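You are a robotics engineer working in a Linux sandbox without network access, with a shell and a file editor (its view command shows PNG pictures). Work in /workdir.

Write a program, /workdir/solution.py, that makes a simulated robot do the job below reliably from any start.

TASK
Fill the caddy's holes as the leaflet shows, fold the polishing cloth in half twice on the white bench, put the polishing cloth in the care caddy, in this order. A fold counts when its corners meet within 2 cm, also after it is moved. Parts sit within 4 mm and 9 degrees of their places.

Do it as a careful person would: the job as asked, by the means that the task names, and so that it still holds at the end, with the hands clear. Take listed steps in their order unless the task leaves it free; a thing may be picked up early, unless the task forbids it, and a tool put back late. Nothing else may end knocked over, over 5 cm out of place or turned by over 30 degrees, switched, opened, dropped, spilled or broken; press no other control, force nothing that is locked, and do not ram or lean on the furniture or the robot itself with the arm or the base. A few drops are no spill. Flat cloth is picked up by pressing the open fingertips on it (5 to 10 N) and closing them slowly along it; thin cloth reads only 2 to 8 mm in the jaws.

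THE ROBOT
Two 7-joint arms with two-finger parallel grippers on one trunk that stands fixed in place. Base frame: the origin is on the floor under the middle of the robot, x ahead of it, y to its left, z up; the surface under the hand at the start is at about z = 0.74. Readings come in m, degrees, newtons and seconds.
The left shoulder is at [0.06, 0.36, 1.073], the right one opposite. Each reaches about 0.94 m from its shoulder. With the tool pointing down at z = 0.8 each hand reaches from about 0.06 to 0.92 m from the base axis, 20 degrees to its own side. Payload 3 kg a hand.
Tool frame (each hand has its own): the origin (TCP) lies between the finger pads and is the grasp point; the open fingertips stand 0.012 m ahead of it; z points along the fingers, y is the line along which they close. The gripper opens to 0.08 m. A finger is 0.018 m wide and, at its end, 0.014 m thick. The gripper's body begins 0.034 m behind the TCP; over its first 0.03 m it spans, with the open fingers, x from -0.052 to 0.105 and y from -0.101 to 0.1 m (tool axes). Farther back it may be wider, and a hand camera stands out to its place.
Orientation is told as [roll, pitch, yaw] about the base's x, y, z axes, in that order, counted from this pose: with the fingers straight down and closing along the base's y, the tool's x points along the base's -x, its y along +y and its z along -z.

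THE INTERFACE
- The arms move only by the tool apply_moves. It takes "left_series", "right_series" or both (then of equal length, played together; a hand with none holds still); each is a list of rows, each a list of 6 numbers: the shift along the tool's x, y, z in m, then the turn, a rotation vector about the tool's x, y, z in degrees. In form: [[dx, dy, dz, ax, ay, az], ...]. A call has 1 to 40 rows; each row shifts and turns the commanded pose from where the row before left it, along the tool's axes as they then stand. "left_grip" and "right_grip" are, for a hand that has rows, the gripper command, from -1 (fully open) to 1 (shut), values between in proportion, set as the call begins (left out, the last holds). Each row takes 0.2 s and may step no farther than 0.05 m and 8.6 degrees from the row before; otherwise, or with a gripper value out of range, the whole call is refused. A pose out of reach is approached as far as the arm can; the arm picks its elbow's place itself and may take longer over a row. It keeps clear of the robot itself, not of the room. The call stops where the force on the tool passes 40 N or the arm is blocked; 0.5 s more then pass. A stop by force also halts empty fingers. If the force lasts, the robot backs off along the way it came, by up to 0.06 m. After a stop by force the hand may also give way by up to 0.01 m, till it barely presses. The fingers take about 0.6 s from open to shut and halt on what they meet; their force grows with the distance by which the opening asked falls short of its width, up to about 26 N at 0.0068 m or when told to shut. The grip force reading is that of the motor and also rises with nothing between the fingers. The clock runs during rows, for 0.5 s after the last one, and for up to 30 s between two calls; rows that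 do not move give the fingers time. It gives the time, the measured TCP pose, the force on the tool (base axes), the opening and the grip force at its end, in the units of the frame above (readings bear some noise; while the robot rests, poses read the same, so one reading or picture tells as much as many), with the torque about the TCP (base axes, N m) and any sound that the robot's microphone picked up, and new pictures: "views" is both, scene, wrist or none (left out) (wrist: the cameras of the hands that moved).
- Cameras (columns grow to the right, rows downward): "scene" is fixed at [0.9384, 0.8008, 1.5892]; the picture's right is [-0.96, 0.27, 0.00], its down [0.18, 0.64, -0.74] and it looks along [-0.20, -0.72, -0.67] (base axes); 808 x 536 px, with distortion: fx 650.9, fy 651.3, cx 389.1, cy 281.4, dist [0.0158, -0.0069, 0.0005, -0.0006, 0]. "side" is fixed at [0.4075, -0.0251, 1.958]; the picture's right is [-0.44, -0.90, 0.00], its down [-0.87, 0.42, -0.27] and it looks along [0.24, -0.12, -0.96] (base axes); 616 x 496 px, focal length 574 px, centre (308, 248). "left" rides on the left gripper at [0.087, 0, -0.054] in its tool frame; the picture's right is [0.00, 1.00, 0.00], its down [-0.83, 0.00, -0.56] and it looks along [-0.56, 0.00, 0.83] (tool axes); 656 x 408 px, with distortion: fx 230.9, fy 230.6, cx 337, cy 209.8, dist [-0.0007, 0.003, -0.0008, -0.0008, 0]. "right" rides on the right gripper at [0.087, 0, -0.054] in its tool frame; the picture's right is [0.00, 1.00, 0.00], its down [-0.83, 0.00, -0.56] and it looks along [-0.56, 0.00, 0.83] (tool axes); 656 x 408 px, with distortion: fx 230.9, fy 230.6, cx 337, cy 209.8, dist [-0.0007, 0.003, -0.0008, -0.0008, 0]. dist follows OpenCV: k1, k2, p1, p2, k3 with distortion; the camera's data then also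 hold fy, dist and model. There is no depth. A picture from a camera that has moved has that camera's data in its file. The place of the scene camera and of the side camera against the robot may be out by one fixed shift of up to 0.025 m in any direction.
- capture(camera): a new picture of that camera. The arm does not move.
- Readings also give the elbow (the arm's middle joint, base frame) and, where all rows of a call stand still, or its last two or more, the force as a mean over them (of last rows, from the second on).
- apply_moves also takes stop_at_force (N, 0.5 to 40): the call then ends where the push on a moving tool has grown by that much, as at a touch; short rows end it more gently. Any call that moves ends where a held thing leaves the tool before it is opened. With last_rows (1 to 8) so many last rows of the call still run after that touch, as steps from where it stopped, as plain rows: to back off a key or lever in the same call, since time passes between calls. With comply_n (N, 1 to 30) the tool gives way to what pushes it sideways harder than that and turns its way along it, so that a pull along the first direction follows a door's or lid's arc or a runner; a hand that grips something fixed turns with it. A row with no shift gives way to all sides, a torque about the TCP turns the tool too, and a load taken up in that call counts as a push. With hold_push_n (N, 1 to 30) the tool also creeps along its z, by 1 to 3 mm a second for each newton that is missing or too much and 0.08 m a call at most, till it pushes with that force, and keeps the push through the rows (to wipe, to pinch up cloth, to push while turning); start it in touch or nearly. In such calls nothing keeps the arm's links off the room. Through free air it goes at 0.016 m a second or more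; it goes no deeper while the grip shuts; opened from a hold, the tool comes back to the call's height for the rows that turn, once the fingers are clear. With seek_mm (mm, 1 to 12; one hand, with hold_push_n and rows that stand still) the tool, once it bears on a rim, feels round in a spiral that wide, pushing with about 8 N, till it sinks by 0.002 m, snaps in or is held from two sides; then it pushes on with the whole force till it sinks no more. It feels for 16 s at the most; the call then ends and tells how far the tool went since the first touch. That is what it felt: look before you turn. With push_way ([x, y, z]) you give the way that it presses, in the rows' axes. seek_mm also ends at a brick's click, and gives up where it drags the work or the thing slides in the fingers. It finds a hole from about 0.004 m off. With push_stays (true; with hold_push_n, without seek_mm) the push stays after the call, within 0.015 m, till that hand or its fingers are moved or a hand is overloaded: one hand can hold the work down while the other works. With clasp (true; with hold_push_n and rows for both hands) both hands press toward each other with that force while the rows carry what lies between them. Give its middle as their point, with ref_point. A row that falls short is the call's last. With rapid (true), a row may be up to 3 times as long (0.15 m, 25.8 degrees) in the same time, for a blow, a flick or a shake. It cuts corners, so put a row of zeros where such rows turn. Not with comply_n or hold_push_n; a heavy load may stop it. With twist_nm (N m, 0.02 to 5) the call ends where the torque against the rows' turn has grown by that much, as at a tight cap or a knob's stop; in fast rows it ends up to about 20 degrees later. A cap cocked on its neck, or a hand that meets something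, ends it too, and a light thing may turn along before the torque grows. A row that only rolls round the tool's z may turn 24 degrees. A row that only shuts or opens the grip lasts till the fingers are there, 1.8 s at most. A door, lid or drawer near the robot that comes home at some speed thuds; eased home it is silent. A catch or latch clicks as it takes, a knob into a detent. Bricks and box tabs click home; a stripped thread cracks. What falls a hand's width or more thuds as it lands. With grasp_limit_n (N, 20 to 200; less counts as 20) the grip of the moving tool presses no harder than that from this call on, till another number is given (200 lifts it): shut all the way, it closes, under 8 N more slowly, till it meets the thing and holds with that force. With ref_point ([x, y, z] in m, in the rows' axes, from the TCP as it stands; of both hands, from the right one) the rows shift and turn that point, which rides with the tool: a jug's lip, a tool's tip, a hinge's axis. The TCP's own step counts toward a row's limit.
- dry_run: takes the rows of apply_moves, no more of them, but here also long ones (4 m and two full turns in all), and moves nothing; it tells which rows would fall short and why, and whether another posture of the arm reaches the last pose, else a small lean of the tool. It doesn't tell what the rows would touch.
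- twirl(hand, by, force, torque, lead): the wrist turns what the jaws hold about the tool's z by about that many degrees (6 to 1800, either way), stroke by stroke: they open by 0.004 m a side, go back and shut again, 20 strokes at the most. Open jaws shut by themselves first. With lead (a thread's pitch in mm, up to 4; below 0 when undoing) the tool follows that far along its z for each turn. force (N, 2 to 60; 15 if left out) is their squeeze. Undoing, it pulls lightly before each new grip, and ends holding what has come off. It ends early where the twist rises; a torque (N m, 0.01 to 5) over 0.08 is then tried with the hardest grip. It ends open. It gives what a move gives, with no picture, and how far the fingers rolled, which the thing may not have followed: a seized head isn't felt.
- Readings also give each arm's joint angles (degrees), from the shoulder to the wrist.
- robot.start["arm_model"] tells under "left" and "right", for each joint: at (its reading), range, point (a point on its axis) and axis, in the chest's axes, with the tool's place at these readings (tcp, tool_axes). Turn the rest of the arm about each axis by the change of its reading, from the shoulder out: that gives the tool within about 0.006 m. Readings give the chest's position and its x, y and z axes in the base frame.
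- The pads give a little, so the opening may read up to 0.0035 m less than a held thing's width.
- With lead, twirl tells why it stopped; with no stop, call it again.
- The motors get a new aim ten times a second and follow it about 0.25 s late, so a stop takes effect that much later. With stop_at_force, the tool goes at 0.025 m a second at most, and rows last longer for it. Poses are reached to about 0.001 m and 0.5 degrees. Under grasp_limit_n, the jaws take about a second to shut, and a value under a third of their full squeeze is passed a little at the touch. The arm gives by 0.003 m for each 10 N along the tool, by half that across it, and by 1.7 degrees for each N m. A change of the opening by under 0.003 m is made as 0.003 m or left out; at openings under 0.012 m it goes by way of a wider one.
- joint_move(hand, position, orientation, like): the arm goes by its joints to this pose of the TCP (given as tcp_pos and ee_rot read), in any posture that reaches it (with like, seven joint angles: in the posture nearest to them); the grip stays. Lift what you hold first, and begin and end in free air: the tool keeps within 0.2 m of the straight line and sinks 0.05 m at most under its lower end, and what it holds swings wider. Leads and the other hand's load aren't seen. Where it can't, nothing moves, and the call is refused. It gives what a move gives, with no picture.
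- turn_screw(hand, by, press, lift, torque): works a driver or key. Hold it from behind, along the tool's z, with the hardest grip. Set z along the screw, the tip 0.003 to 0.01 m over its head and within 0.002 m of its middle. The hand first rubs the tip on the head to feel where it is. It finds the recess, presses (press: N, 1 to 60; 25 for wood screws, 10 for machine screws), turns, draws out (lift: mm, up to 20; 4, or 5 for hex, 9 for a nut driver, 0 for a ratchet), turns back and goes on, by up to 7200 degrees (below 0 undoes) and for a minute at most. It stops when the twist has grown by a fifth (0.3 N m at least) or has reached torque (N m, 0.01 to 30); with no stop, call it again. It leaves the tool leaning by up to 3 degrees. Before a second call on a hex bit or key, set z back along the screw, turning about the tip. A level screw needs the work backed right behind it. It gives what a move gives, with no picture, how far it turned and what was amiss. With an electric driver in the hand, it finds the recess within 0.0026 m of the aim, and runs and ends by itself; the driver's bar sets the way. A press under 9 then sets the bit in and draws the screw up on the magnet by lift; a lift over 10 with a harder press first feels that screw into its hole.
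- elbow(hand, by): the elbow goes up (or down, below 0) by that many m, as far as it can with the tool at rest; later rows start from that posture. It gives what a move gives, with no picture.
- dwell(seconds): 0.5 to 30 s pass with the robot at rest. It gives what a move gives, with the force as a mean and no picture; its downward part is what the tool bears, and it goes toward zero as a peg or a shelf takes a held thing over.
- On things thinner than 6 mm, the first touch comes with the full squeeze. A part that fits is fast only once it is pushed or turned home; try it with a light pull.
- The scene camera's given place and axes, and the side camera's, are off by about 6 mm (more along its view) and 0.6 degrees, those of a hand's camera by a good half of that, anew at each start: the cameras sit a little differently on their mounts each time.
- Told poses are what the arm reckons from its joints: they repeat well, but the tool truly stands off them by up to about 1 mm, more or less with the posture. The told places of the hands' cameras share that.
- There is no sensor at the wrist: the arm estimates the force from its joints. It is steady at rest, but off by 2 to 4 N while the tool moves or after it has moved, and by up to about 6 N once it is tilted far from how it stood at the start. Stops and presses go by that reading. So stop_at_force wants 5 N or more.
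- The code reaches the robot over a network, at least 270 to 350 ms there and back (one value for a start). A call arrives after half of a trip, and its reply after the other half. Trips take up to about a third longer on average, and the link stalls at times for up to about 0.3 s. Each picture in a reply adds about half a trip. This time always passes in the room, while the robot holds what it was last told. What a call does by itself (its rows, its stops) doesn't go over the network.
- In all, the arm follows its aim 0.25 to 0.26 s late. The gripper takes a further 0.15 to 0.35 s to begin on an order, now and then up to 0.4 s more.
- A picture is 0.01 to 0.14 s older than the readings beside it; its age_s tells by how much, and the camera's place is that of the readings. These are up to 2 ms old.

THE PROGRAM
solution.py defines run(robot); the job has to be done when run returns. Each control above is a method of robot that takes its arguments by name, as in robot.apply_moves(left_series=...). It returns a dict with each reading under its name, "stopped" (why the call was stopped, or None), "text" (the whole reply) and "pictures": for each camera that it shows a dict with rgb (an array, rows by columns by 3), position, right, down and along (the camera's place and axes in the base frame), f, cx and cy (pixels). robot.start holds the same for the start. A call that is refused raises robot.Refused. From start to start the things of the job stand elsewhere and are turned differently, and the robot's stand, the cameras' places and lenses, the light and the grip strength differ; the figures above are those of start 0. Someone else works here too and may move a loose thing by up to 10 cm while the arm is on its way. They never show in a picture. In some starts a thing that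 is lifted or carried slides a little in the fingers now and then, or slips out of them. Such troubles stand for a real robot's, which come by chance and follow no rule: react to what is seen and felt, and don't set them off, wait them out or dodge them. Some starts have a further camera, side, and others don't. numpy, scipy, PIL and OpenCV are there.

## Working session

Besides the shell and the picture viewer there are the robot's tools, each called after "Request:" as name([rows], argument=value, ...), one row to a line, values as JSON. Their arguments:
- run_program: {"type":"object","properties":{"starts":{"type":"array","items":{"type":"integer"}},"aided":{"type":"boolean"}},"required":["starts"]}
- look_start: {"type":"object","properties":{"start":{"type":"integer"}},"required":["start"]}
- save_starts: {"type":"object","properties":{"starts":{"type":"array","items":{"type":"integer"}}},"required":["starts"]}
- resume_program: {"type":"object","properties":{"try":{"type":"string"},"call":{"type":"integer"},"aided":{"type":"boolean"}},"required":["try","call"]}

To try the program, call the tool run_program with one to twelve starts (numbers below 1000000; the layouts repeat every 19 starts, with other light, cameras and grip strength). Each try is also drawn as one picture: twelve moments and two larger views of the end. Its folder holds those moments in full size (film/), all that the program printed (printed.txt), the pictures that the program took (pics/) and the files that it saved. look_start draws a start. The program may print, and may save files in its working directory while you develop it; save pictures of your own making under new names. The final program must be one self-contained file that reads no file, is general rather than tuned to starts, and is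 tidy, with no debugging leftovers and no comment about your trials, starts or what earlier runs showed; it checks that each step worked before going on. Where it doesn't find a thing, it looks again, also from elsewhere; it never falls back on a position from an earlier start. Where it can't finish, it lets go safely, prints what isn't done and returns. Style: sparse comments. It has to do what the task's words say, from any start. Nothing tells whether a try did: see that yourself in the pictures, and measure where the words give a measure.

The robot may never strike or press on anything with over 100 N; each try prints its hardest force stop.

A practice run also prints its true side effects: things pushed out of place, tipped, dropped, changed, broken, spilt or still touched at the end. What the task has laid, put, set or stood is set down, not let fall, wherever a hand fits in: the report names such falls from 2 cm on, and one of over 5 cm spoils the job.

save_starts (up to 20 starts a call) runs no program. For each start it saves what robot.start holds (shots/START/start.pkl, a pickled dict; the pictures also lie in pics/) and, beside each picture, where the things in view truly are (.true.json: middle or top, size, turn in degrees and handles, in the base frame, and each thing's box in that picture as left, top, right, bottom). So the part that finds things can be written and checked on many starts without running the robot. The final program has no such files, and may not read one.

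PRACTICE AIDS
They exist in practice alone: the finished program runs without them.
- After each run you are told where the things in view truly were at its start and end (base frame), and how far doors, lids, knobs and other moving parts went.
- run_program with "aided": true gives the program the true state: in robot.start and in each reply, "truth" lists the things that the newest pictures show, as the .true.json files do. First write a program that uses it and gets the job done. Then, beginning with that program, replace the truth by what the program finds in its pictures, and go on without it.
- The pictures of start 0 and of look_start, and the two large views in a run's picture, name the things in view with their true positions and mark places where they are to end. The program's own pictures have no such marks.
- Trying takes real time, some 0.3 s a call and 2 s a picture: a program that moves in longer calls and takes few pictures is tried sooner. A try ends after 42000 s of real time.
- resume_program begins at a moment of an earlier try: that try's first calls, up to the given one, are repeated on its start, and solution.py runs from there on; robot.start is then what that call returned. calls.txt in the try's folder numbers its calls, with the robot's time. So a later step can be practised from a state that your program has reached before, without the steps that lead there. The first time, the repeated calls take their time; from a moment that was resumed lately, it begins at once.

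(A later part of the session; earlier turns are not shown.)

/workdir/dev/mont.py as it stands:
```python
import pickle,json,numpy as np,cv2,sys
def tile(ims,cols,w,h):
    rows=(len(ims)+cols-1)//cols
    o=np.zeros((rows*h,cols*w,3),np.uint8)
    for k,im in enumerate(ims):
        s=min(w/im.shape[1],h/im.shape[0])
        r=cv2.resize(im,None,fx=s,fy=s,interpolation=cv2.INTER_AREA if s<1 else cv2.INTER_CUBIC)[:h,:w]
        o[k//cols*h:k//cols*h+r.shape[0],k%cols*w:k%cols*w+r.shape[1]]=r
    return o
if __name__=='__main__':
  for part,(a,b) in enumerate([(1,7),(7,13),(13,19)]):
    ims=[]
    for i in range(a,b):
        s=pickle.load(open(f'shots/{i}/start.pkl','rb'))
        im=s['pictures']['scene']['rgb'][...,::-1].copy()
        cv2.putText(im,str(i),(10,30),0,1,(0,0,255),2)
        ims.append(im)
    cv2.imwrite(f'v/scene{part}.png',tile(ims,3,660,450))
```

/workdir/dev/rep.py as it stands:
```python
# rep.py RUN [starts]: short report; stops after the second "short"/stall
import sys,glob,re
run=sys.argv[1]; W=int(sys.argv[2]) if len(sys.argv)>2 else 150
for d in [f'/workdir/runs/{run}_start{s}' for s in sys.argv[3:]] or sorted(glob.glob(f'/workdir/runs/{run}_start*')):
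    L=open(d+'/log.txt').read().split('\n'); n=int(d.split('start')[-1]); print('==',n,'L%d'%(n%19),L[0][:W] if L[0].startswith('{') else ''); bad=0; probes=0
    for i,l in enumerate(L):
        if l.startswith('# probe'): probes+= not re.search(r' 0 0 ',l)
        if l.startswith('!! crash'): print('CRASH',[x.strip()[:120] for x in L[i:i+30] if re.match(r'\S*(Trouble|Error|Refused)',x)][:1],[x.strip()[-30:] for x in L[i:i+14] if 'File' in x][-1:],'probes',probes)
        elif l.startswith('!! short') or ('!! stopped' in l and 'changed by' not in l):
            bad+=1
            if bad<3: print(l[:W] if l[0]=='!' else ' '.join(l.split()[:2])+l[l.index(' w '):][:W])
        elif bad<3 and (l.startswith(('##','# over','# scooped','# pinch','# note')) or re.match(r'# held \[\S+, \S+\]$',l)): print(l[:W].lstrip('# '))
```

```bash
cd /workdir; cat src/b3_cloth.py src/z_run.py; echo ------; tail -n 45 runs/035_start2011/log.txt | cut -c1-260
```

```text
def outline(view, near, z=FLAT, reach=0.26):
    """Border points of the cloth around a spot, seen from above, and its area; no points if it is not there."""
    cell = 0.001
    span = np.arange(-reach, reach, cell)
    points = at(near, z) + grid(span, span, [0.0])[:, :, 0]
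    uv = view.project(points)
    green = greenish(sample(view.tone, uv)) & view.sees(uv)
    green = cv2.morphologyEx(np.uint8(green), cv2.MORPH_OPEN, np.ones((2, 2), np.uint8), anchor=(0, 0))
    border = max(cv2.findContours(green, cv2.RETR_EXTERNAL, cv2.CHAIN_APPROX_NONE)[0], key=cv2.contourArea, default=np.zeros((0, 1, 2), int))
    return points[border[:, 0, 1], border[:, 0, 0]], cv2.contourArea(border) * cell ** 2 if len(border) else 0.0


def rough_cloth(views):
    """Middle of the cloth, or None."""
    points = grid(np.arange(0.25, 0.95, 0.005), np.arange(-0.6, 0.6, 0.005), [FLAT])[:, :, 0]
    cover = cv2.GaussianBlur(from_above(views, lambda v: v.like("cloth"), points)[0], (0, 0), 12)
    return points[np.unravel_index(cover.argmax(), cover.shape)] if cover.max() > 0.15 else None


def corner(border, toward):
    """The corner that points to that bearing, where the two edges beside it meet."""
    tip = border[(border @ heading(toward)).argmax()]
    gap, side = norm(border - tip), (border - tip) @ heading(toward + 90)
    normals, offsets = [], []
    for sign in (-1, 1):
        edge = border[(gap > 0.006) & (gap < 0.03) & (sign * side > 0), :2]
        if len(edge) < 8:
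            return tip
        normals.append(np.linalg.svd(edge - edge.mean(0), full_matrices=False)[2][1])
        offsets.append(normals[-1] @ edge.mean(0))
    meet = at(np.linalg.lstsq(normals, offsets, rcond=None)[0], tip[2])
    return meet if norm(meet - tip) < 0.006 else tip


def corners(border, yaw):
    """Near-left, near-right, far-right and far-left corner of a cloth that lies roughly along that bearing."""
    turned = cv2.minAreaRect(np.float32(border[:, :2]))[2]
    yaw += (turned - yaw + 45) % 90 - 45
    return np.array([corner(border, yaw + a) for a in (135, 225, 315, 45)])


def unmoved(view, border):
    """Whether the cloth's border near this camera is still where it was."""
    near = norm(border - view.given) < 0.22
    border, out = border[near], unit(border[near] - border.mean(0)) * 0.005
    inner, outer = view.project(border - out), view.project(border + out)
    step = (sample(view.tone, outer) - sample(view.tone, inner))[view.sees(inner) & view.sees(outer), 0]
    return len(step) > 50 and (step > 0.12).mean() > 0.6


def withdraw(job):
    """Lower whatever is still held till it bears on something, let go and take the hands away."""
    hands = [h for h in HANDS if job.asked[h] == 0]
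    if hands:
        job.shift(hands, Z * min(0.0, 0.765 - min(job.pose(h)[0][2] for h in hands)), step=0.01, stop_at_force=6)
        job.release(hands, 0.05)
    for hand in HANDS:
        job.park(hand)


def run(robot):
    job = Folder(robot)
    steps = [("fill the caddy's holes", job.fill), ("fold the cloth once", job.first_fold),
             ("fold the cloth a second time", job.second_fold), ("put the cloth in the caddy", job.lay_in_tray)]
    steps = DBG.begin(job, steps)  #D
    for i, (_, step) in enumerate(steps):
        try:
            step()
        except (Trouble, robot.Refused) as trouble:
            L('!! crash', traceback.format_exc())  #D
            print(f"Stopped: {trouble}. Not done: {'; '.join(name for name, _ in steps[i:])}.")
            break
    withdraw(job)
    L('## clock', job.reading['clock'])  #D
------
  square r [0.57, 0.1501, 0.9495] [0.1, 20.0, 89.8] F [1.3, 0.1, -1.6] w 0.08 398.1 J [22, 64, 58, 54, -58, 101, -24]  
## square [[5,10,1],[0,6,2],[-3,5,3],[0,0,0]] 0.759 0.27 D 11
  drag r [0.6134, 0.2106, 0.8021] [-0.1, 0.0, 89.6] F [2.6, 0.7, 0.1] w 0.08 401.0 J [25, 82, 55, 42, -58, 74, -29]  
  drag r [0.614, 0.2111, 0.7601] [0.0, 0.0, 89.6] F [2.8, -0.3, -1.0] w 0.08 402.4 J [29, 87, 53, 35, -57, 72, -32]  
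  drag r [0.6142, 0.2108, 0.7552] [0.0, -0.1, 89.6] F [2.6, -0.4, 5.5] w 0.08 404.2 J [30, 88, 53, 34, -57, 72, -32]  
  drag r [0.5276, 0.1889, 0.755] [0.1, 0.3, -180.0] F [4.6, -0.1, 7.3] w 0.08 411.3 J [13, 74, 54, 76, -63, 61, -103]  
  drag r [0.5259, 0.1874, 0.8317] [0.1, 0.0, 180.0] F [1.8, 0.5, -1.2] w 0.08 413.1 J [10, 66, 58, 80, -59, 66, -104]  
  edge r [0.5283, 0.1791, 0.9496] [-0.2, 19.9, 90.1] F [1.6, -1.1, -1.5] w 0.08 417.1 J [29, 58, 46, 57, -46, 96, -23]  
## edge 23.8 skew 0.7 [[-27,49,-10],[-25,44,-5],[-24,40,-4],[-17,44,-8]] 0.759 0.27 D 11
  ready r [0.4997, -0.1201, 0.9999] [0.4, 0.0, 89.6] F [1.7, 1.2, -0.7] w 0.08 420.6 J [-67, 20, 98, 132, -25, 54, -43]  
  ready r [0.5001, -0.1201, 1.0001] [0.0, 0.1, 90.2] F [0.7, 0.2, 0.3] w 0.08 422.5 J [-59, 50, 98, 129, -54, 71, -24]  
  to scoop r [0.5048, 0.2241, 0.7492] [-24.8, -0.1, 89.6] F [1.3, -0.2, -1.4] w 0.08 428.3 J [22, 68, 46, 83, -87, 55, 12]  
  scoop r [0.5343, 0.2238, 0.7721] [-25.2, -0.3, 90.2] F [2.1, 0.3, -0.8] w 0.08 431.3 J [21, 68, 46, 80, -85, 55, 8]  
  scoop r [0.5257, 0.2242, 0.7689] [-25.0, 0.3, 90.3] F [3.0, 1.2, 0.1] w 0.062 432.8 J [21, 68, 46, 80, -84, 55, 8]  
  scoop r [0.5182, 0.2245, 0.7644] [-24.8, -0.1, 89.7] F [2.0, -0.1, 0.8] w 0.044 434.4 J [22, 67, 46, 81, -85, 55, 10]  
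  scoop r [0.5096, 0.2241, 0.7612] [-25.3, 0.0, 90.0] F [2.5, 0.6, -0.4] w 0.026 435.8 J [22, 67, 45, 83, -86, 55, 12]  
  scoop r [0.5097, 0.224, 0.7612] [-25.2, 0.0, 90.0] F [2.8, 0.7, -0.3] w 0.013 437.2 J [22, 67, 45, 83, -85, 55, 12]  
  scoop r [0.5109, 0.2242, 0.7648] [-25.6, -0.1, 90.0] F [3.1, 1.3, 5.4] w 0.0031 439.1 J [22, 66, 45, 83, -86, 55, 12]  
  scoop r [0.5109, 0.2242, 0.7648] [-25.6, -0.1, 90.0] F [3.1, 1.4, 5.7] w 0.0031 440.1 J [22, 66, 45, 83, -86, 55, 12]  
# scooped [3.1]
  scoop r [0.506, 0.2242, 0.7666] [-17.6, -0.1, 90.1] F [3.2, 0.1, 5.2] w 0.0031 441.9 J [19, 69, 50, 81, -80, 57, 4]  
## scooped4 [[-8,48,30],[1,43,34],[4,40,35],[-10,40,15]] 0.78 0.25 D 24
  hang r [0.5828, 0.2235, 1.0417] [0.4, 0.3, 89.8] F [0.9, 1.1, -0.2] w 0.0031 447.0 J [43, 63, 19, 25, -16, 94, -39]  
  carry r [0.5879, 0.1994, 1.0433] [0.6, 0.8, 85.1] F [1.7, 1.2, 0.9] w 0.0031 448.5 J [45, 72, 30, 6, -29, 103, -37]  
!! short carry [([-42.5, 412.8, -6.7], 76)]
  carry r [0.588, 0.1995, 1.0432] [0.5, 0.7, 85.2] F [1.4, 0.6, 0.4] w 0.0031 449.9 J [45, 73, 30, 6, -29, 103, -37]  
## hung [[9,5,313],[15,-2,312],[16,-5,313],[0,0,299]] 1.054 0.09 D 22
  tray r [0.5899, 0.1964, 1.0429] [0.8, 1.0, 84.7] F [1.0, -0.4, -1.3] w 0.0031 451.8 J [44, 72, 35, 6, -34, 104, -37]  
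!! short tray [([-161.7, 497.1, 2.9], 76)]
!! crash Traceback (most recent call last):
  File "solution.py", line 1569, in run
    step()
    ~~~~^^
  File "solution.py", line 1532, in lay_in_tray
    raise Trouble("the folded cloth could not be carried to the caddy")
<run_path>.Trouble: the folded cloth could not be carried to the caddy

  tray r [0.5914, 0.1976, 1.0343] [0.9, 1.0, 84.7] F [0.8, 1.4, -0.4] w 0.0031 453.2 J [44, 74, 41, 6, -40, 103, -37]  
!! short tray [([1.5, 1.2, 269.3], 0)]
  loose r [0.5915, 0.1975, 1.0343] [0.8, 1.0, 84.7] F [0.9, 1.5, -0.2] w 0.0502 455.2 J [44, 74, 41, 6, -40, 103, -37]  
  loose r [0.5907, 0.1963, 1.0801] [0.9, 0.8, 84.5] F [0.8, 1.0, 0.6] w 0.0502 456.8 J [36, 62, 42, 25, -36, 100, -32]  
!! short loose [([-0.8, -1.2, -94.2], 0)]
  loose r [0.5911, 0.1964, 1.08] [0.9, 0.8, 84.5] F [1.4, 0.9, 1.0] w 0.0502 457.8 J [36, 62, 42, 25, -36, 100, -32]  
  loose r [0.5006, -0.4805, 1.0589] [0.0, -0.2, 60.2] F [2.6, 0.7, -1.6] w 0.08 464.2 J [-43, -16, 26, 137, 8, 58, -82]  
## clock 464.2
```

```bash
cd /workdir; python dev/rep.py 035 220 2009 2012; python dev/rec.py 035 | grep -A14 2009 | cut -c1-220 | head -40
```

```text
== 2009 L14 {'MOVE': ('tray', '', (-0.05, -0.06, 0))}
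flat [[-2,0],[13,1],[-1,0],[-2,0]]
held [2.0, 1.8]
strip near [[3,1,-1],[-12,-30,-18]] far [[3,-1,-1],[-18,-5,-1]] over [12,27] seen [[-15,-152],[294,-153],[303,0]] 158
over [15.8, 18.8] skew -0.2 edge err 0.2
scooped [2.2, 1.6]
scooped [[292,12,-1],[3,14,24],[-26,-16,14],[272,8,-1]] 0.776 0.52 D 320
lifted 0.000 [[5,2,-1],[-192,5,142],[-254,-91,96],[-16,-2,-1]] 0.893 0.38 D 292
landed [[4,3,-1],[-20,-2,22],[-59,-42,29],[-17,-2,-1]] 0.772 0.26 D 83
square [[21,5,0],[17,2,1],[32,-30,0],[0,0,0]] 0.761 0.28 D 44
edge 15.6 skew -1.4 [[-24,53,-12],[-23,49,-6],[8,62,0],[-21,31,-10]] 0.76 0.29 D 44
edge 23.3 skew -9.2 [[-21,43,-26],[-23,39,-21],[-1,51,-1],[-11,20,-30]] 0.76 0.28 D 44
scooped [1.8]
edge 22.5 skew -11.1 [[-19,41,-27],[-22,37,-22],[2,48,-1],[-9,17,-31]] 0.76 0.28 D 45
edge 33.6 skew -4.1 [[-27,40,-38],[-31,36,-32],[-16,53,-2],[-18,18,-36]] 0.76 0.28 D 49
edge 23.7 skew -3.0 [[-25,42,-29],[-27,38,-22],[-6,56,-2],[-22,20,-25]] 0.76 0.28 D 46
scooped [5.0]
note belief shifted ('tray', '', (-0.05, -0.06, 0))
scooped4 [[1,43,10],[-2,37,11],[15,53,30],[-3,22,-44]] 0.775 0.24 D 82
hung [[-9,38,293],[-3,36,295],[-17,71,300],[0,0,119]] 1.057 0.13 D 195
note caddy doubted
down [[-8,-77,17],[-4,-78,19],[-16,-52,38],[0,0,6]] 0.782 0.22 D 79
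END [-69.8, -81.2] [84.4, 85.8] -180 [[-11,-115,6],[-5,-115,6],[-23,-90,12],[0,0,6]] 0.779 0.25 D 116
clock 532.5
== 2012 L17 {'MOVE': ('cloth', 'strip', (0.0, 0.05))}
flat [[-2,0],[0,0],[-2,-1],[1,0]]
held [2.0, 2.0]
note belief shifted ('cloth', 'strip', (0.0, 0.05))
strip near [[2,-48,-1],[-4,-56,-6]] far [[1,-49,-1],[-8,-58,-1]] over [11,17] seen [[-14,-149],[298,-151],[304,1]] 275
over [17.8, 19.8] skew -0.1 edge err 3.0
scooped [2.2, 0.0]
strip near [[2,2,-1],[-4,-7,-5]] far [[1,1,-1],[-8,-8,-1]] over [11,17] seen [[-13,-149],[296,-150],[304,2]] 224
over [18.2, 19.2] skew 0.1 edge err 3.0
scooped [2.2, 2.3]
scooped [[284,25,-1],[1,16,28],[1,7,28],[281,10,-1]] 0.776 0.5 D 285
lifted 0.000 [[2,2,-1],[-184,-13,148],[-185,-22,149],[0,-14,-1]] 0.895 0.34 D 241
landed [[4,1,-1],[-24,-2,28],[-24,-11,28],[1,-14,-1]] 0.777 0.25 D 42
square [[3,15,0],[2,18,0],[1,9,2],[0,0,0]] 0.762 0.27 D 18
edge 20.7 skew 0.4 [[-26,50,-6],[-29,49,-5],[-20,47,-1],[-11,47,-3]] 0.761 0.27 D 18
scooped [4.0]
scooped4 [[-9,49,27],[-6,47,36],[-1,47,30],[-7,44,9]] 0.782 0.24 D 27
hung [[4,7,313],[11,7,321],[17,6,313],[0,0,297]] 1.062 0.1 D 27
down [[-1,5,36],[9,8,45],[21,10,39],[0,0,19]] 0.786 0.24 D 31
END [-80.3, -75.0] [79.4, 84.5] -180 [[-16,-1,6],[-17,0,6],[-7,-1,8],[0,0,6]] 0.768 0.27 D 17
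clock 462.2
== 2009
== 2010
   oil oi12/0/96>H SLIP oi12/0/96>H
   yellow ye0/0/51>H SLIP ye-78/-9/51>H
== 2011
== 2012
== 2013
   yellow short ye0/0/51>H
== 2014
== 2015
   polish po0/0/110>H SLIP po0/0/110>H
```

```bash
cd /workdir; python dev/tags.py v/a1.png 2 656 035 "flat:right,pinch:right,strip:right,scoop:left" 2009 ; grep -n "flat\|pinch\|hoist\|held\| lay \|# strip" runs/035_start2009/log.txt | cut -c1-200 | head -30; grep -c . runs/035_start2009/log.txt; grep -n "SLIP\|slip\|note" runs/035_start2009/log.txt | cut -c1-200
```

```text
23:# held (0.0, np.float64(0.0), 0, 0.69, 0.69) polish bottle ([-1.0, 0.2, 0.2], 0) 1.0 0
40:# held (0.0, np.float64(0.0), 0, 0.52, 0.52) oil bottle ([-0.7, 1.8, 0.3], 0) 1.0 0
57:# held (0.0, np.float64(0.0), 0, 0.57, 0.57) marker ([-1.0, 0.5, -1.4], 0) 1.0 0
74:# held (0.0, np.float64(0.0), 0, 0.56, 0.56) brush ([-0.9, 0.1, 0.2], 1) 1.0 0
91:# held (-1.0, np.float64(0.0), 0, 0.73, 0.67) red crayon ([-1.0, 1.6, -0.7], 1) 1.0 0
110:# held (0.0, np.float64(0.0), 0, 0.37, 0.37) yellow crayon ([-0.4, 2.5, -0.2], 2) 1.0 0
124:  flat r [0.6638, 0.1646, 1.0398] [0.1, 20.0, 179.9] F [-0.5, 0.6, -0.9] w 0.0796 252.2 J [30, 44, 22, 65, -33, 62, -123]  
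125:## flat [[-2,0],[13,1],[-1,0],[-2,0]]
130:  pinch r [0.6852, 0.0117, 0.9124] [0.0, -0.3, 93.9] F [-0.7, -0.5, 0.8] w 0.0396 271.9 J [-12, 66, 68, 77, -60, 75, -37]  
131:  pinch l [0.6641, 0.2919, 0.9126] [0.3, 0.2, -85.7] F [-1.3, 0.4, -0.1] w 0.04 275.2 J [-59, 64, 80, 109, -68, 73, -41]  
132:  pinch l [0.6648, 0.2823, 0.8035] [0.0, -0.1, -85.7] F [0.1, 0.8, 0.3] w 0.04 277.0 J [-53, 70, 69, 108, -76, 65, -38]  
133:  pinch r [0.684, 0.021, 0.8038] [-0.1, 0.3, 94.4] F [-0.4, 0.5, -0.3] w 0.0396 277.0 J [-7, 74, 61, 75, -65, 68, -36]  
134:  pinch l [0.6655, 0.2826, 0.755] [0.0, -0.2, -85.7] F [-0.6, 1.4, 2.4] w 0.04 278.9 J [-51, 74, 65, 105, -80, 62, -37]  
135:  pinch r [0.6845, 0.0213, 0.7542] [0.2, -0.1, 94.4] F [-1.7, -0.2, 0.6] w 0.0396 278.9 J [-5, 78, 58, 72, -67, 65, -36]  
136:  pinch l [0.6656, 0.2826, 0.7536] [0.1, -0.1, -85.7] F [-1.9, 2.7, 7.8] w 0.04 280.4 J [-51, 74, 65, 105, -80, 62, -37]  
137:  pinch r [0.6845, 0.0212, 0.7532] [0.1, -0.1, 94.4] F [-1.0, 0.0, 7.6] w 0.0396 280.4 J [-5, 78, 58, 72, -67, 65, -36]  
138:  pinch l [0.6655, 0.2824, 0.7537] [0.1, -0.1, -85.7] F [0.6, 1.4, 5.1] w 0.0278 282.2 J [-51, 74, 65, 105, -80, 62, -37]  
139:  pinch r [0.6843, 0.0216, 0.7532] [0.1, -0.1, 94.4] F [-1.4, 1.7, 7.2] w 0.0268 282.2 J [-5, 78, 58, 72, -66, 64, -36]  
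140:  pinch l [0.6659, 0.2821, 0.7536] [0.1, -0.2, -85.8] F [-0.8, 0.2, 7.1] w 0.0142 284.6 J [-51, 74, 65, 105, -80, 62, -37]  
141:  pinch r [0.6843, 0.0222, 0.7532] [0.0, -0.1, 94.5] F [-1.5, 1.9, 6.6] w 0.0146 284.6 J [-5, 78, 58, 72, -66, 64, -36]  
142:  pinch l [0.6656, 0.2818, 0.7536] [0.1, 0.0, -86.0] F [-1.1, -0.4, 6.8] w 0.002 287.1 J [-50, 74, 65, 105, -80, 62, -37]  
143:  pinch r [0.6845, 0.022, 0.7533] [-0.1, -0.2, 94.0] F [-1.4, 1.4, 8.0] w 0.0018 287.1 J [-5, 78, 58, 72, -67, 64, -36]  
144:# held [2.0, 1.8]
145:  hoist l [0.6654, 0.2828, 0.9111] [-0.1, 0.0, -85.9] F [0.1, -1.9, -0.1] w 0.002 289.1 J [-57, 64, 80, 108, -67, 73, -41]  
146:  hoist r [0.6846, 0.0209, 0.9094] [0.1, 0.1, 94.5] F [0.0, 1.6, -1.3] w 0.0018 289.1 J [-9, 65, 66, 76, -59, 75, -38]  
147:  hoist l [0.7252, 0.1862, 0.9131] [0.2, 0.0, -179.6] F [-0.8, 1.2, 0.3] w 0.002 293.2 J [-38, 73, 81, 89, -72, 81, -132]  
148:  hoist r [0.4634, 0.1864, 0.9135] [-0.1, 0.3, 0.3] F [0.0, -0.2, -1.0] w 0.0018 293.2 J [8, 51, 59, 93, -47, 64, 79]  
149:  lay l [0.7239, 0.0217, 0.7609] [-0.3, -0.1, 179.9] F [-1.8, 1.0, 1.2] w 0.002 295.7 J [-10, 86, 69, 66, -78, 73, -127]  
150:  lay r [0.4632, 0.0205, 0.7611] [0.1, -0.2, -0.2] F [0.1, 1.1, 1.2] w 0.0018 295.7 J [-9, 51, 50, 119, -63, 42, 84]  
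160:## strip near [[3,1,-1],[-12,-30,-18]] far [[3,-1,-1],[-18,-5,-1]] over [12,27] seen [[-15,-152],[294,-153],[303,0]] 158
279
258:# note belief shifted ('tray', '', (-0.05, -0.06, 0))
263:# note caddy doubted
```

```bash
cd /workdir; for d in runs/03[1-5]_start*; do n=${d##*start}; l=$((n%19)); if [ $l = 16 -o $l = 18 ]; then echo "$d L$l"; grep -A3 "^  hang" $d/log.txt | cut -c1-170; fi; done; echo; for d in runs/03[1-5]_start*; do n=${d##*start}; l=$((n%19)); echo -n "L$l "; grep "^  hang" $d/log.txt | cut -c1-170; done | sort -V
```

```text
runs/031_start1536 L16
  hang r [0.5852, 0.2163, 1.0418] [0.4, -0.2, 89.8] F [-3.4, -0.3, 1.2] w 0.0031 462.6 J [28, 64, 59, 38, -51, 94, -30]  
  carry r [0.6314, -0.2147, 1.0505] [0.0, 5.2, 9.2] F [-2.1, 1.4, -1.0] w 0.0031 466.8 J [-51, 34, 78, 104, -33, 76, 27]  
## hung [[5,7,314],[8,-11,316],[4,-16,317],[0,0,303]] 1.06 0.1 D 23
  tray r [0.752, -0.3014, 1.0407] [-0.4, -0.1, 8.8] F [-2.7, 1.6, 0.0] w 0.0031 469.8 J [-40, 46, 64, 82, -42, 78, 18]  
runs/032_start1918 L18
runs/033_start1918 L18
runs/035_start2011 L16
  hang r [0.5828, 0.2235, 1.0417] [0.4, 0.3, 89.8] F [0.9, 1.1, -0.2] w 0.0031 447.0 J [43, 63, 19, 25, -16, 94, -39]  
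  carry r [0.5879, 0.1994, 1.0433] [0.6, 0.8, 85.1] F [1.7, 1.2, 0.9] w 0.0031 448.5 J [45, 72, 30, 6, -29, 103, -37]  
!! short carry [([-42.5, 412.8, -6.7], 76)]
  carry r [0.588, 0.1995, 1.0432] [0.5, 0.7, 85.2] F [1.4, 0.6, 0.4] w 0.0031 449.9 J [45, 73, 30, 6, -29, 103, -37]  
runs/035_start2013 L18
  hang r [0.5822, 0.12, 1.0464] [-0.2, 0.1, 90.4] F [-0.2, 1.6, 0.8] w 0.0036 413.2 J [-1, 53, 71, 76, -50, 84, -24]  
  carry r [0.739, -0.414, 1.0486] [0.3, 5.0, 94.8] F [0.3, 1.0, 0.1] w 0.0036 417.6 J [-55, 52, 77, 85, -55, 85, -71]  
## hung [[-29,69,291],[-14,77,275],[96,67,289],[0,0,245]] 1.064 0.11 D 125
  tray r [0.8353, -0.2981, 1.0399] [-0.3, -0.1, 94.6] F [-0.2, -1.0, -0.8] w 0.0036 420.8 J [-19, 65, 65, 42, -55, 93, -76]  

L0 L1 
L0 L2   hang r [0.435, 0.1124, 1.0446] [0.4, -0.2, 89.7] F [-0.3, -0.7, -0.3] w 0.0031 429.9 J [-17, 46, 85, 105, -47, 76, -9]  
L0   hang r [0.5334, 0.1152, 1.0432] [0.3, 0.3, 89.6] F [-1.2, 0.0, -0.3] w 0.0029 446.8 J [-8, 50, 76, 88, -49, 81, -18]  
L1   hang r [0.4352, 0.1009, 1.0467] [-0.1, 0.2, 90.0] F [1.6, -3.0, -0.2] w 0.005 598.2 J [-19, 44, 87, 107, -46, 76, -9]  
L2   hang r [0.4351, 0.1181, 1.0441] [0.2, 0.1, 90.1] F [1.3, 1.0, 0.6] w 0.0032 405.2 J [-15, 46, 84, 104, -47, 76, -9]  
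L3   hang r [0.4826, 0.1322, 1.0472] [-0.2, 0.0, 89.8] F [1.1, 0.3, -0.1] w 0.0031 494.8 J [-9, 48, 79, 94, -48, 79, -13]  
L3   hang r [0.4845, 0.1368, 1.0468] [0.1, -0.2, 89.9] F [-2.6, -0.4, -1.6] w 0.0054 437.4 J [-8, 48, 78, 93, -48, 79, -13]  
L4   hang r [0.536, 0.0797, 1.0466] [0.2, 0.1, 90.0] F [-1.8, 1.1, 0.6] w 0.0032 463.0 J [-15, 49, 80, 94, -49, 80, -20]  
L5   hang r [0.5337, 0.1354, 1.046] [-0.2, 0.1, 89.6] F [1.8, 0.6, -1.7] w 0.0042 475.3 J [-3, 50, 74, 84, -49, 82, -18]  
L6   hang r [0.4849, 0.0625, 1.0447] [0.2, 0.1, 89.8] F [-1.2, 0.0, 0.0] w 0.0032 402.1 J [-24, 46, 86, 106, -47, 76, -15]  
L7   hang r [0.5364, 0.0808, 1.0469] [0.2, 0.0, 90.2] F [1.1, -0.3, -0.7] w 0.0036 428.6 J [-15, 48, 79, 94, -48, 79, -20]  
L8   hang r [0.4842, 0.2063, 1.0463] [-0.2, 0.0, 90.0] F [0.2, -0.7, -2.7] w 0.0033 441.6 J [9, 53, 72, 77, -50, 84, -13]  
L9   hang r [0.4836, 0.0793, 1.0461] [0.0, -0.1, 90.1] F [0.4, 1.1, -0.9] w 0.003 432.9 J [-21, 46, 84, 104, -47, 76, -15]  
L10   hang r [0.4367, 0.0721, 1.044] [0.4, -0.2, 89.8] F [-0.8, 3.2, -0.4] w 0.003 413.7 J [-26, 44, 90, 112, -46, 74, -10]  
L11 L12   hang r [0.3846, 0.0718, 1.0455] [0.0, 0.2, 90.0] F [-0.3, 0.0, 1.6] w 0.003 566.1 J [-30, 43, 96, 119, -45, 73, -6]  
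L12 L13   hang r [0.5357, 0.1562, 1.0461] [0.4, -0.1, 89.8] F [-1.6, -2.5, -2.7] w 0.0031 475.1 J [1, 53, 73, 78, -50, 84, -18]  
L14   hang r [0.5335, 0.1257, 1.0461] [0.1, 0.1, 90.3] F [1.8, -1.6, -0.5] w 0.0032 412.6 J [-6, 50, 75, 86, -48, 81, -19]  
L15   hang r [0.4354, 0.1675, 1.0446] [0.0, -0.2, 90.3] F [2.2, -0.2, -1.0] w 0.0031 410.3 J [-4, 48, 79, 95, -48, 78, -8]  
L15   hang r [0.4364, 0.1676, 1.0447] [0.2, 0.0, 90.0] F [0.6, -0.4, -1.8] w 0.0032 541.2 J [-4, 48, 79, 94, -48, 79, -8]  
L15   hang r [0.4365, 0.1712, 1.0429] [0.3, 0.0, 90.0] F [0.1, -1.4, 0.3] w 0.003 439.6 J [-3, 48, 78, 94, -48, 79, -8]  
L16   hang r [0.5828, 0.2235, 1.0417] [0.4, 0.3, 89.8] F [0.9, 1.1, -0.2] w 0.0031 447.0 J [43, 63, 19, 25, -16, 94, -39]  
L16   hang r [0.5852, 0.2163, 1.0418] [0.4, -0.2, 89.8] F [-3.4, -0.3, 1.2] w 0.0031 462.6 J [28, 64, 59, 38, -51, 94, -30]  
L17   hang r [0.4356, 0.1967, 1.0455] [0.0, -0.2, 89.9] F [1.7, 1.2, -0.7] w 0.0032 406.4 J [3, 50, 76, 88, -49, 81, -8]  
L17   hang r [0.4362, 0.1959, 1.044] [0.1, 0.2, 90.1] F [-1.7, -0.8, -3.2] w 0.0031 436.3 J [3, 50, 76, 88, -49, 81, -8]  
L18 L18 L12 L9 L10 L11 L12 L13 L14   hang r [0.5317, 0.1252, 1.0469] [-0.4, 0.1, 89.8] F [-1.1, 1.0, -1.2] w 0.0048 487.8 J [-6, 50, 75, 86, -49, 81, -18]  
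L18   hang r [0.5822, 0.12, 1.0464] [-0.2, 0.1, 90.4] F [-0.2, 1.6, 0.8] w 0.0036 413.2 J [-1, 53, 71, 76, -50, 84, -24]  
```

View /workdir/v/a1.png

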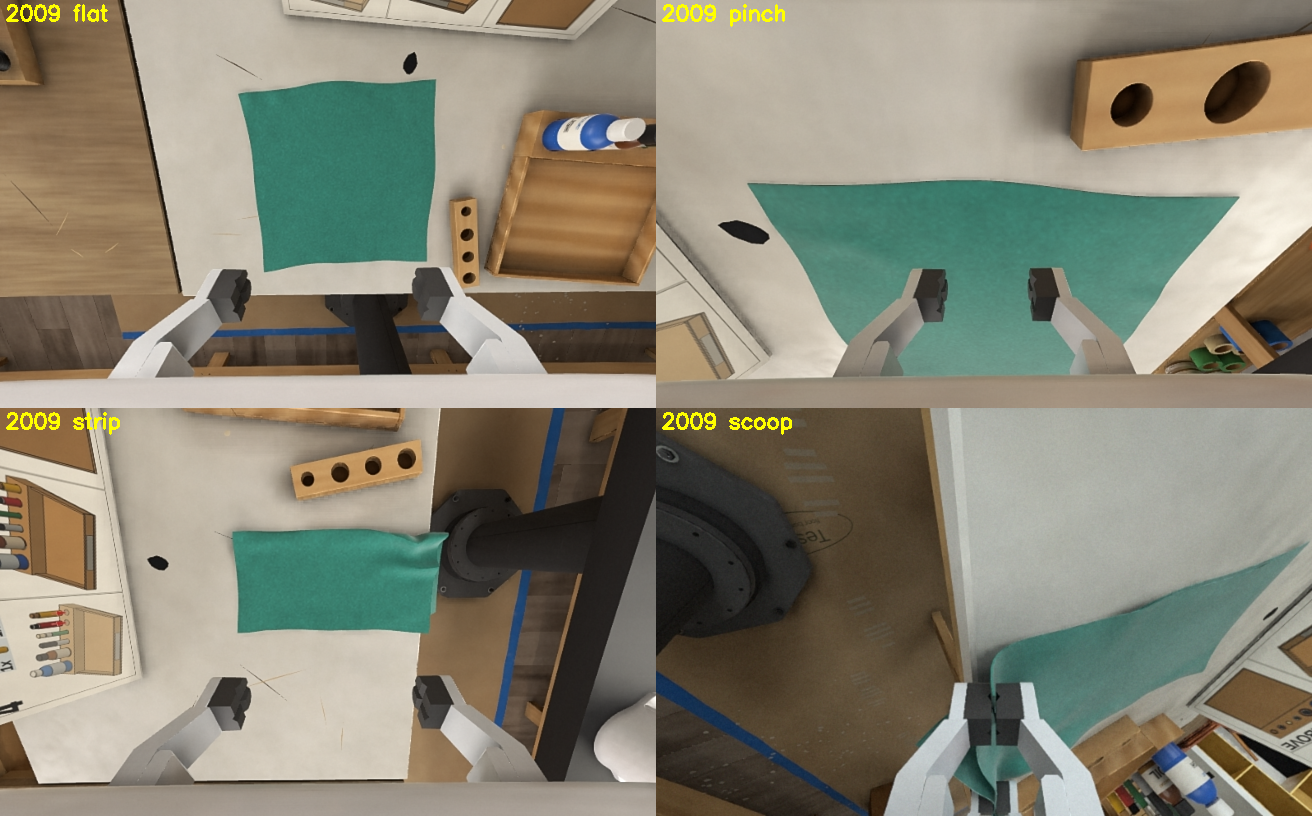

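```bash
cd /workdir; python dev/tags.py v/a2.png 2 640 035 "flat:right:0:380.220.480.300" 2009 2012; cat src/b1_view.py | sed -n 1,110p; cat dev/case.py | head -50
```

```text
# Mean and spread of log(red/green), log(blue/green) and log brightness, against the bench's white.
COLOURS = {
    "blue": (-0.45, 0.55, -0.2, 0.25, 0.25, 0.7), "brown": (0.40, -0.28, -0.75, 0.14, 0.17, 0.55),
    "black": (0.02, 0.02, -1.7, 0.14, 0.15, 0.65), "label": (0.01, -0.01, 0.0, 0.08, 0.09, 0.45),
    "white": (0.0, 0.02, 0.1, 0.07, 0.08, 0.4), "grey": (0.02, 0.0, -0.35, 0.07, 0.08, 0.35),
    "green": (-0.58, -0.43, -0.65, 0.25, 0.18, 0.55), "cream": (0.12, -0.22, 0.0, 0.07, 0.10, 0.35),
    "red": (0.92, -0.1, -0.4, 0.28, 0.2, 0.6), "yellow": (0.23, -1.1, -0.1, 0.14, 0.33, 0.55),
    "tan": (0.26, -0.43, -0.2, 0.08, 0.13, 0.4), "hole": (0.31, -0.44, -1.5, 0.16, 0.25, 0.65),
    "cloth": (-0.55, -0.04, -0.34, 0.2, 0.1, 0.4),
}


def grid(*axes):
    return np.stack(np.meshgrid(*axes, indexing="ij"), -1)


def sample(image, uv):
    flat = uv.reshape(-1, 2).astype(np.float32)
    padded = np.resize(flat, (-(-len(flat) // 1024), 1024, 2))
    values = cv2.remap(image, padded, None, cv2.INTER_LINEAR)
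    return values.reshape(-1, *image.shape[2:])[:len(flat)].reshape(uv.shape[:-1] + image.shape[2:])


def greenish(tone):
    red, blue = tone[..., 0], tone[..., 1]
    return (red < -0.13) & (blue < 0.15 - 0.2 * red) & (blue > -0.25)


class View:
    """A picture with its camera; `fix` is that camera's mounting error, shared between its views."""

    def __init__(self, picture, fix, tool=None, opening=0.08):
        self.fix, self.tool, self.cache = fix, tool, {}
        self.given = np.array(picture["position"], float)
        self.axes = Rot.from_matrix(np.array([picture[k] for k in ("right", "down", "along")]).T).as_matrix()
        self.f = np.array([picture["f"], picture.get("fy", picture["f"])])
        self.middle = np.array([picture["cx"], picture["cy"]])
        self.dist = np.array(picture.get("dist", np.zeros(5)), float)
        rgb = picture["rgb"].astype(np.float32)
        self.free = np.zeros(rgb.shape[:2], np.float32)
        self.free[3:-3, 3:-3] = 1
        if tool is not None:
            for side in (-1, 1):
                corners = [[x, side * (opening / 2 + y), z] for x in (-0.011, 0.011)
                           for y, z in ((-0.001, 0.013), (0.016, 0.013), (-0.001, -0.012), (0.004, -0.05), (0.032, -0.05))]
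                outline = cv2.convexHull(self.project(tool[0] + corners @ tool[1].T).astype(np.int32))
                cv2.fillConvexPoly(self.free, outline, 0)
        spots = self.project(grid(np.arange(0.3, 1.0, 0.008), np.arange(-0.5, 0.5, 0.008), [BENCH]))
        seen = sample(rgb, spots)[self.sees(spots)]
        seen = seen[seen.max(1) < 1.38 * seen.min(1)]
        white = np.median(seen[seen[:, 1] >= np.percentile(seen[:, 1], 40)], 0) if len(seen) > 30 else np.full(3, 160)
        self.rgb = (rgb / white).astype(np.float32)
        log = np.log(cv2.GaussianBlur(self.rgb, (0, 0), 0.6) + 0.04)
        self.tone = np.dstack([log[..., 0] - log[..., 1], log[..., 2] - log[..., 1], log.max(2)])

    def place(self, fix=None):
        fix = self.fix if fix is None else fix
        return self.given + self.axes @ fix[:3], self.axes @ Rot.from_rotvec(fix[3:]).as_matrix()

    def project(self, points, fix=None):
        eye, axes = self.place(fix)
        q = (points - eye) @ axes
        x, y = (np.clip(q[..., i] / np.maximum(q[..., 2], 1e-4), -2.5, 2.5) for i in (0, 1))
        k1, k2, p1, p2, k3 = self.dist
        r2 = x * x + y * y
        k = 1 + r2 * (k1 + r2 * (k2 + r2 * k3))
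        bent = [x * k + 2 * p1 * x * y + p2 * (r2 + 2 * x * x), y * k + 2 * p2 * x * y + p1 * (r2 + 2 * y * y)]
        return np.where(q[..., 2:] > 0.01, np.stack(bent, -1) * self.f + self.middle, -99)

    def rays(self, uv):
        flat = cv2.undistortPoints(((uv - self.middle) / self.f).reshape(-1, 1, 2), np.eye(3), self.dist)[:, 0]
        return unit(np.c_[flat, np.ones(len(flat))] @ self.place()[1].T)

    def sees(self, uv):
        return sample(self.free, uv) > 0.99

    def bare(self):
        return cv2.erode(np.float32(~greenish(self.tone)), np.ones((5, 5)))

    def like(self, colour):
        if colour not in self.cache:
            mean, spread = np.float32(COLOURS[colour]).reshape(2, 3)
            self.cache[colour] = np.exp(-0.25 * (((self.tone - mean) / spread) ** 2).sum(2)) * self.free
        return self.cache[colour]


def from_above(views, image_of, points):
    """Mean of an image over the views that see each point, and the number of those views."""
    total, count = 0, 0
    for view in views:
        uv = view.project(points)
        seen = view.sees(uv)
        total, count = total + sample(image_of(view), uv) * seen, count + seen
    return (total / np.maximum(count, 1)).astype(np.float32), count


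def hole_place(caddy, name, z=RIM):
    """The caddy's pose is x, y and the bearing from its middle to the row of holes."""
    return at(caddy, z) + heading(caddy[2]) * 0.1023 + heading(caddy[2] + 90) * KINDS[name].hole[0] / 1000


def find_box(views, z, size, last=None, holes=(), beside=None):
    """Rough pose (x, y, yaw) of a wooden box whose top lies at z and has the holes (x, y, radius), or None.

    With its last pose given it is sought near there, and that pose is kept unless another fits clearly better.
    """
    cell = 0.003
    points = grid(np.arange(0.15, 1.1, cell), np.arange(-0.8, 0.45, cell), [z])[:, :, 0]
# case.py RUN:START:name[:k] ... rebuild the job at the k-th search for that part, then plan
import sys,time; sys.path.insert(0,'/workdir/dev')
from mc import *; from tags import pics; import cv2
def view(j,x):
    P=dict(x['pics']['right']); P['rgb']=cv2.imread(f"{x['dir']}/pics/{x['no']}_right.png")[...,::-1]; j.reading={**x,'pictures':{'right':P}}; return j.view('right')
def case(arg):
    run,s,key,*k=arg.split(':'); name=next(n for n in m.KINDS if n.startswith(key)); r=pics(run,s); j=m.Filler(F(int(s))); m.L=lambda *a:None
    V=[view(j,x) for x in r[:6]]; j.find_caddy(V,m.rough_caddy(V,m.KINDS),True); j.leaflet=m.find_leaflet(V); j.edge=m.find_edge(V)
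    I=[];i=0
    while i<len(r)-2:
        if all(x['tag']=='search '+name and 'right' in x['pics'] for x in r[i:i+3]) and np.ptp([x['right_tcp_pos'][1] for x in r[i:i+3]])<.15 and np.ptp([x['right_tcp_pos'][2] for x in r[i:i+3]])<.03: I.append(i); i+=3
        else: i+=1
    i=I[min(int(k[0]),len(I)-1) if k else min(1,len(I)-1)]; m.DBG.T=r[0]['truth']; h=m.DBG.true('marker holder'); j.holder=np.r_[h['centre'][:2],h['yaw']+90]; m.DBG.T=r[i+2]['truth']
    for n in m.KINDS:
        t=m.DBG.true(n)
        if n!=name and t['tilt']<5:
            if m.norm(np.array(t['centre'][:2])-m.hole_place(j.caddy,n)[:2])<.005: j.seated.append(n)
            else: j.parts[n]=(np.array(t['centre'])-m.Z*m.height(n)/2,m.Z)
    V=[view(j,x) for x in r[i:i+3]]; c=np.mean([x['right_tcp_pos'] for x in r[i:i+3]],0); m.L=lambda *a:print('   ',*a); t=m.DBG.true(name)
    print(arg,i,t['centre'],t['tilt'],'local',((t['centre']-m.at(j.caddy,0))@m.about(m.Z,j.caddy[2]))[:2].round(3),'holder',m.DBG.true('marker holder')['centre'],j.holder.round(3))
    j.locate(V,(c[0]-.2,c[0]+.2,c[1]-.2,c[1]+.2),[name]); j.follow=j.play=j.search=j.park=lambda *a,**k:True
    return j,name,V
if __name__=='__main__':
    ims=[]
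    for arg in sys.argv[1:]:
        j,name,V=case(arg)
        if name in j.parts:
            pl=j.plan(name,True)
            if pl: print('    p',pl[2].p)
            else: print('    nudge',j.nudge(name))
        v=V[1]; im=np.uint8(np.clip(v.rgb[...,::-1]*170,0,255)).copy(); uv=v.project(np.array(m.DBG.true(name)['centre'])).astype(int); x0,y0=np.clip(uv[0]-110,0,436),np.clip(uv[1]-80,0,248)
        im=cv2.resize(im[y0:y0+160,x0:x0+220],None,fx=2,fy=2,interpolation=cv2.INTER_CUBIC); cv2.putText(im,arg,(5,20),0,.6,(0,255,255),2); ims.append(im)
    from mont import tile; cv2.imwrite('/workdir/v/case.png',tile(ims,4,440,320))
```

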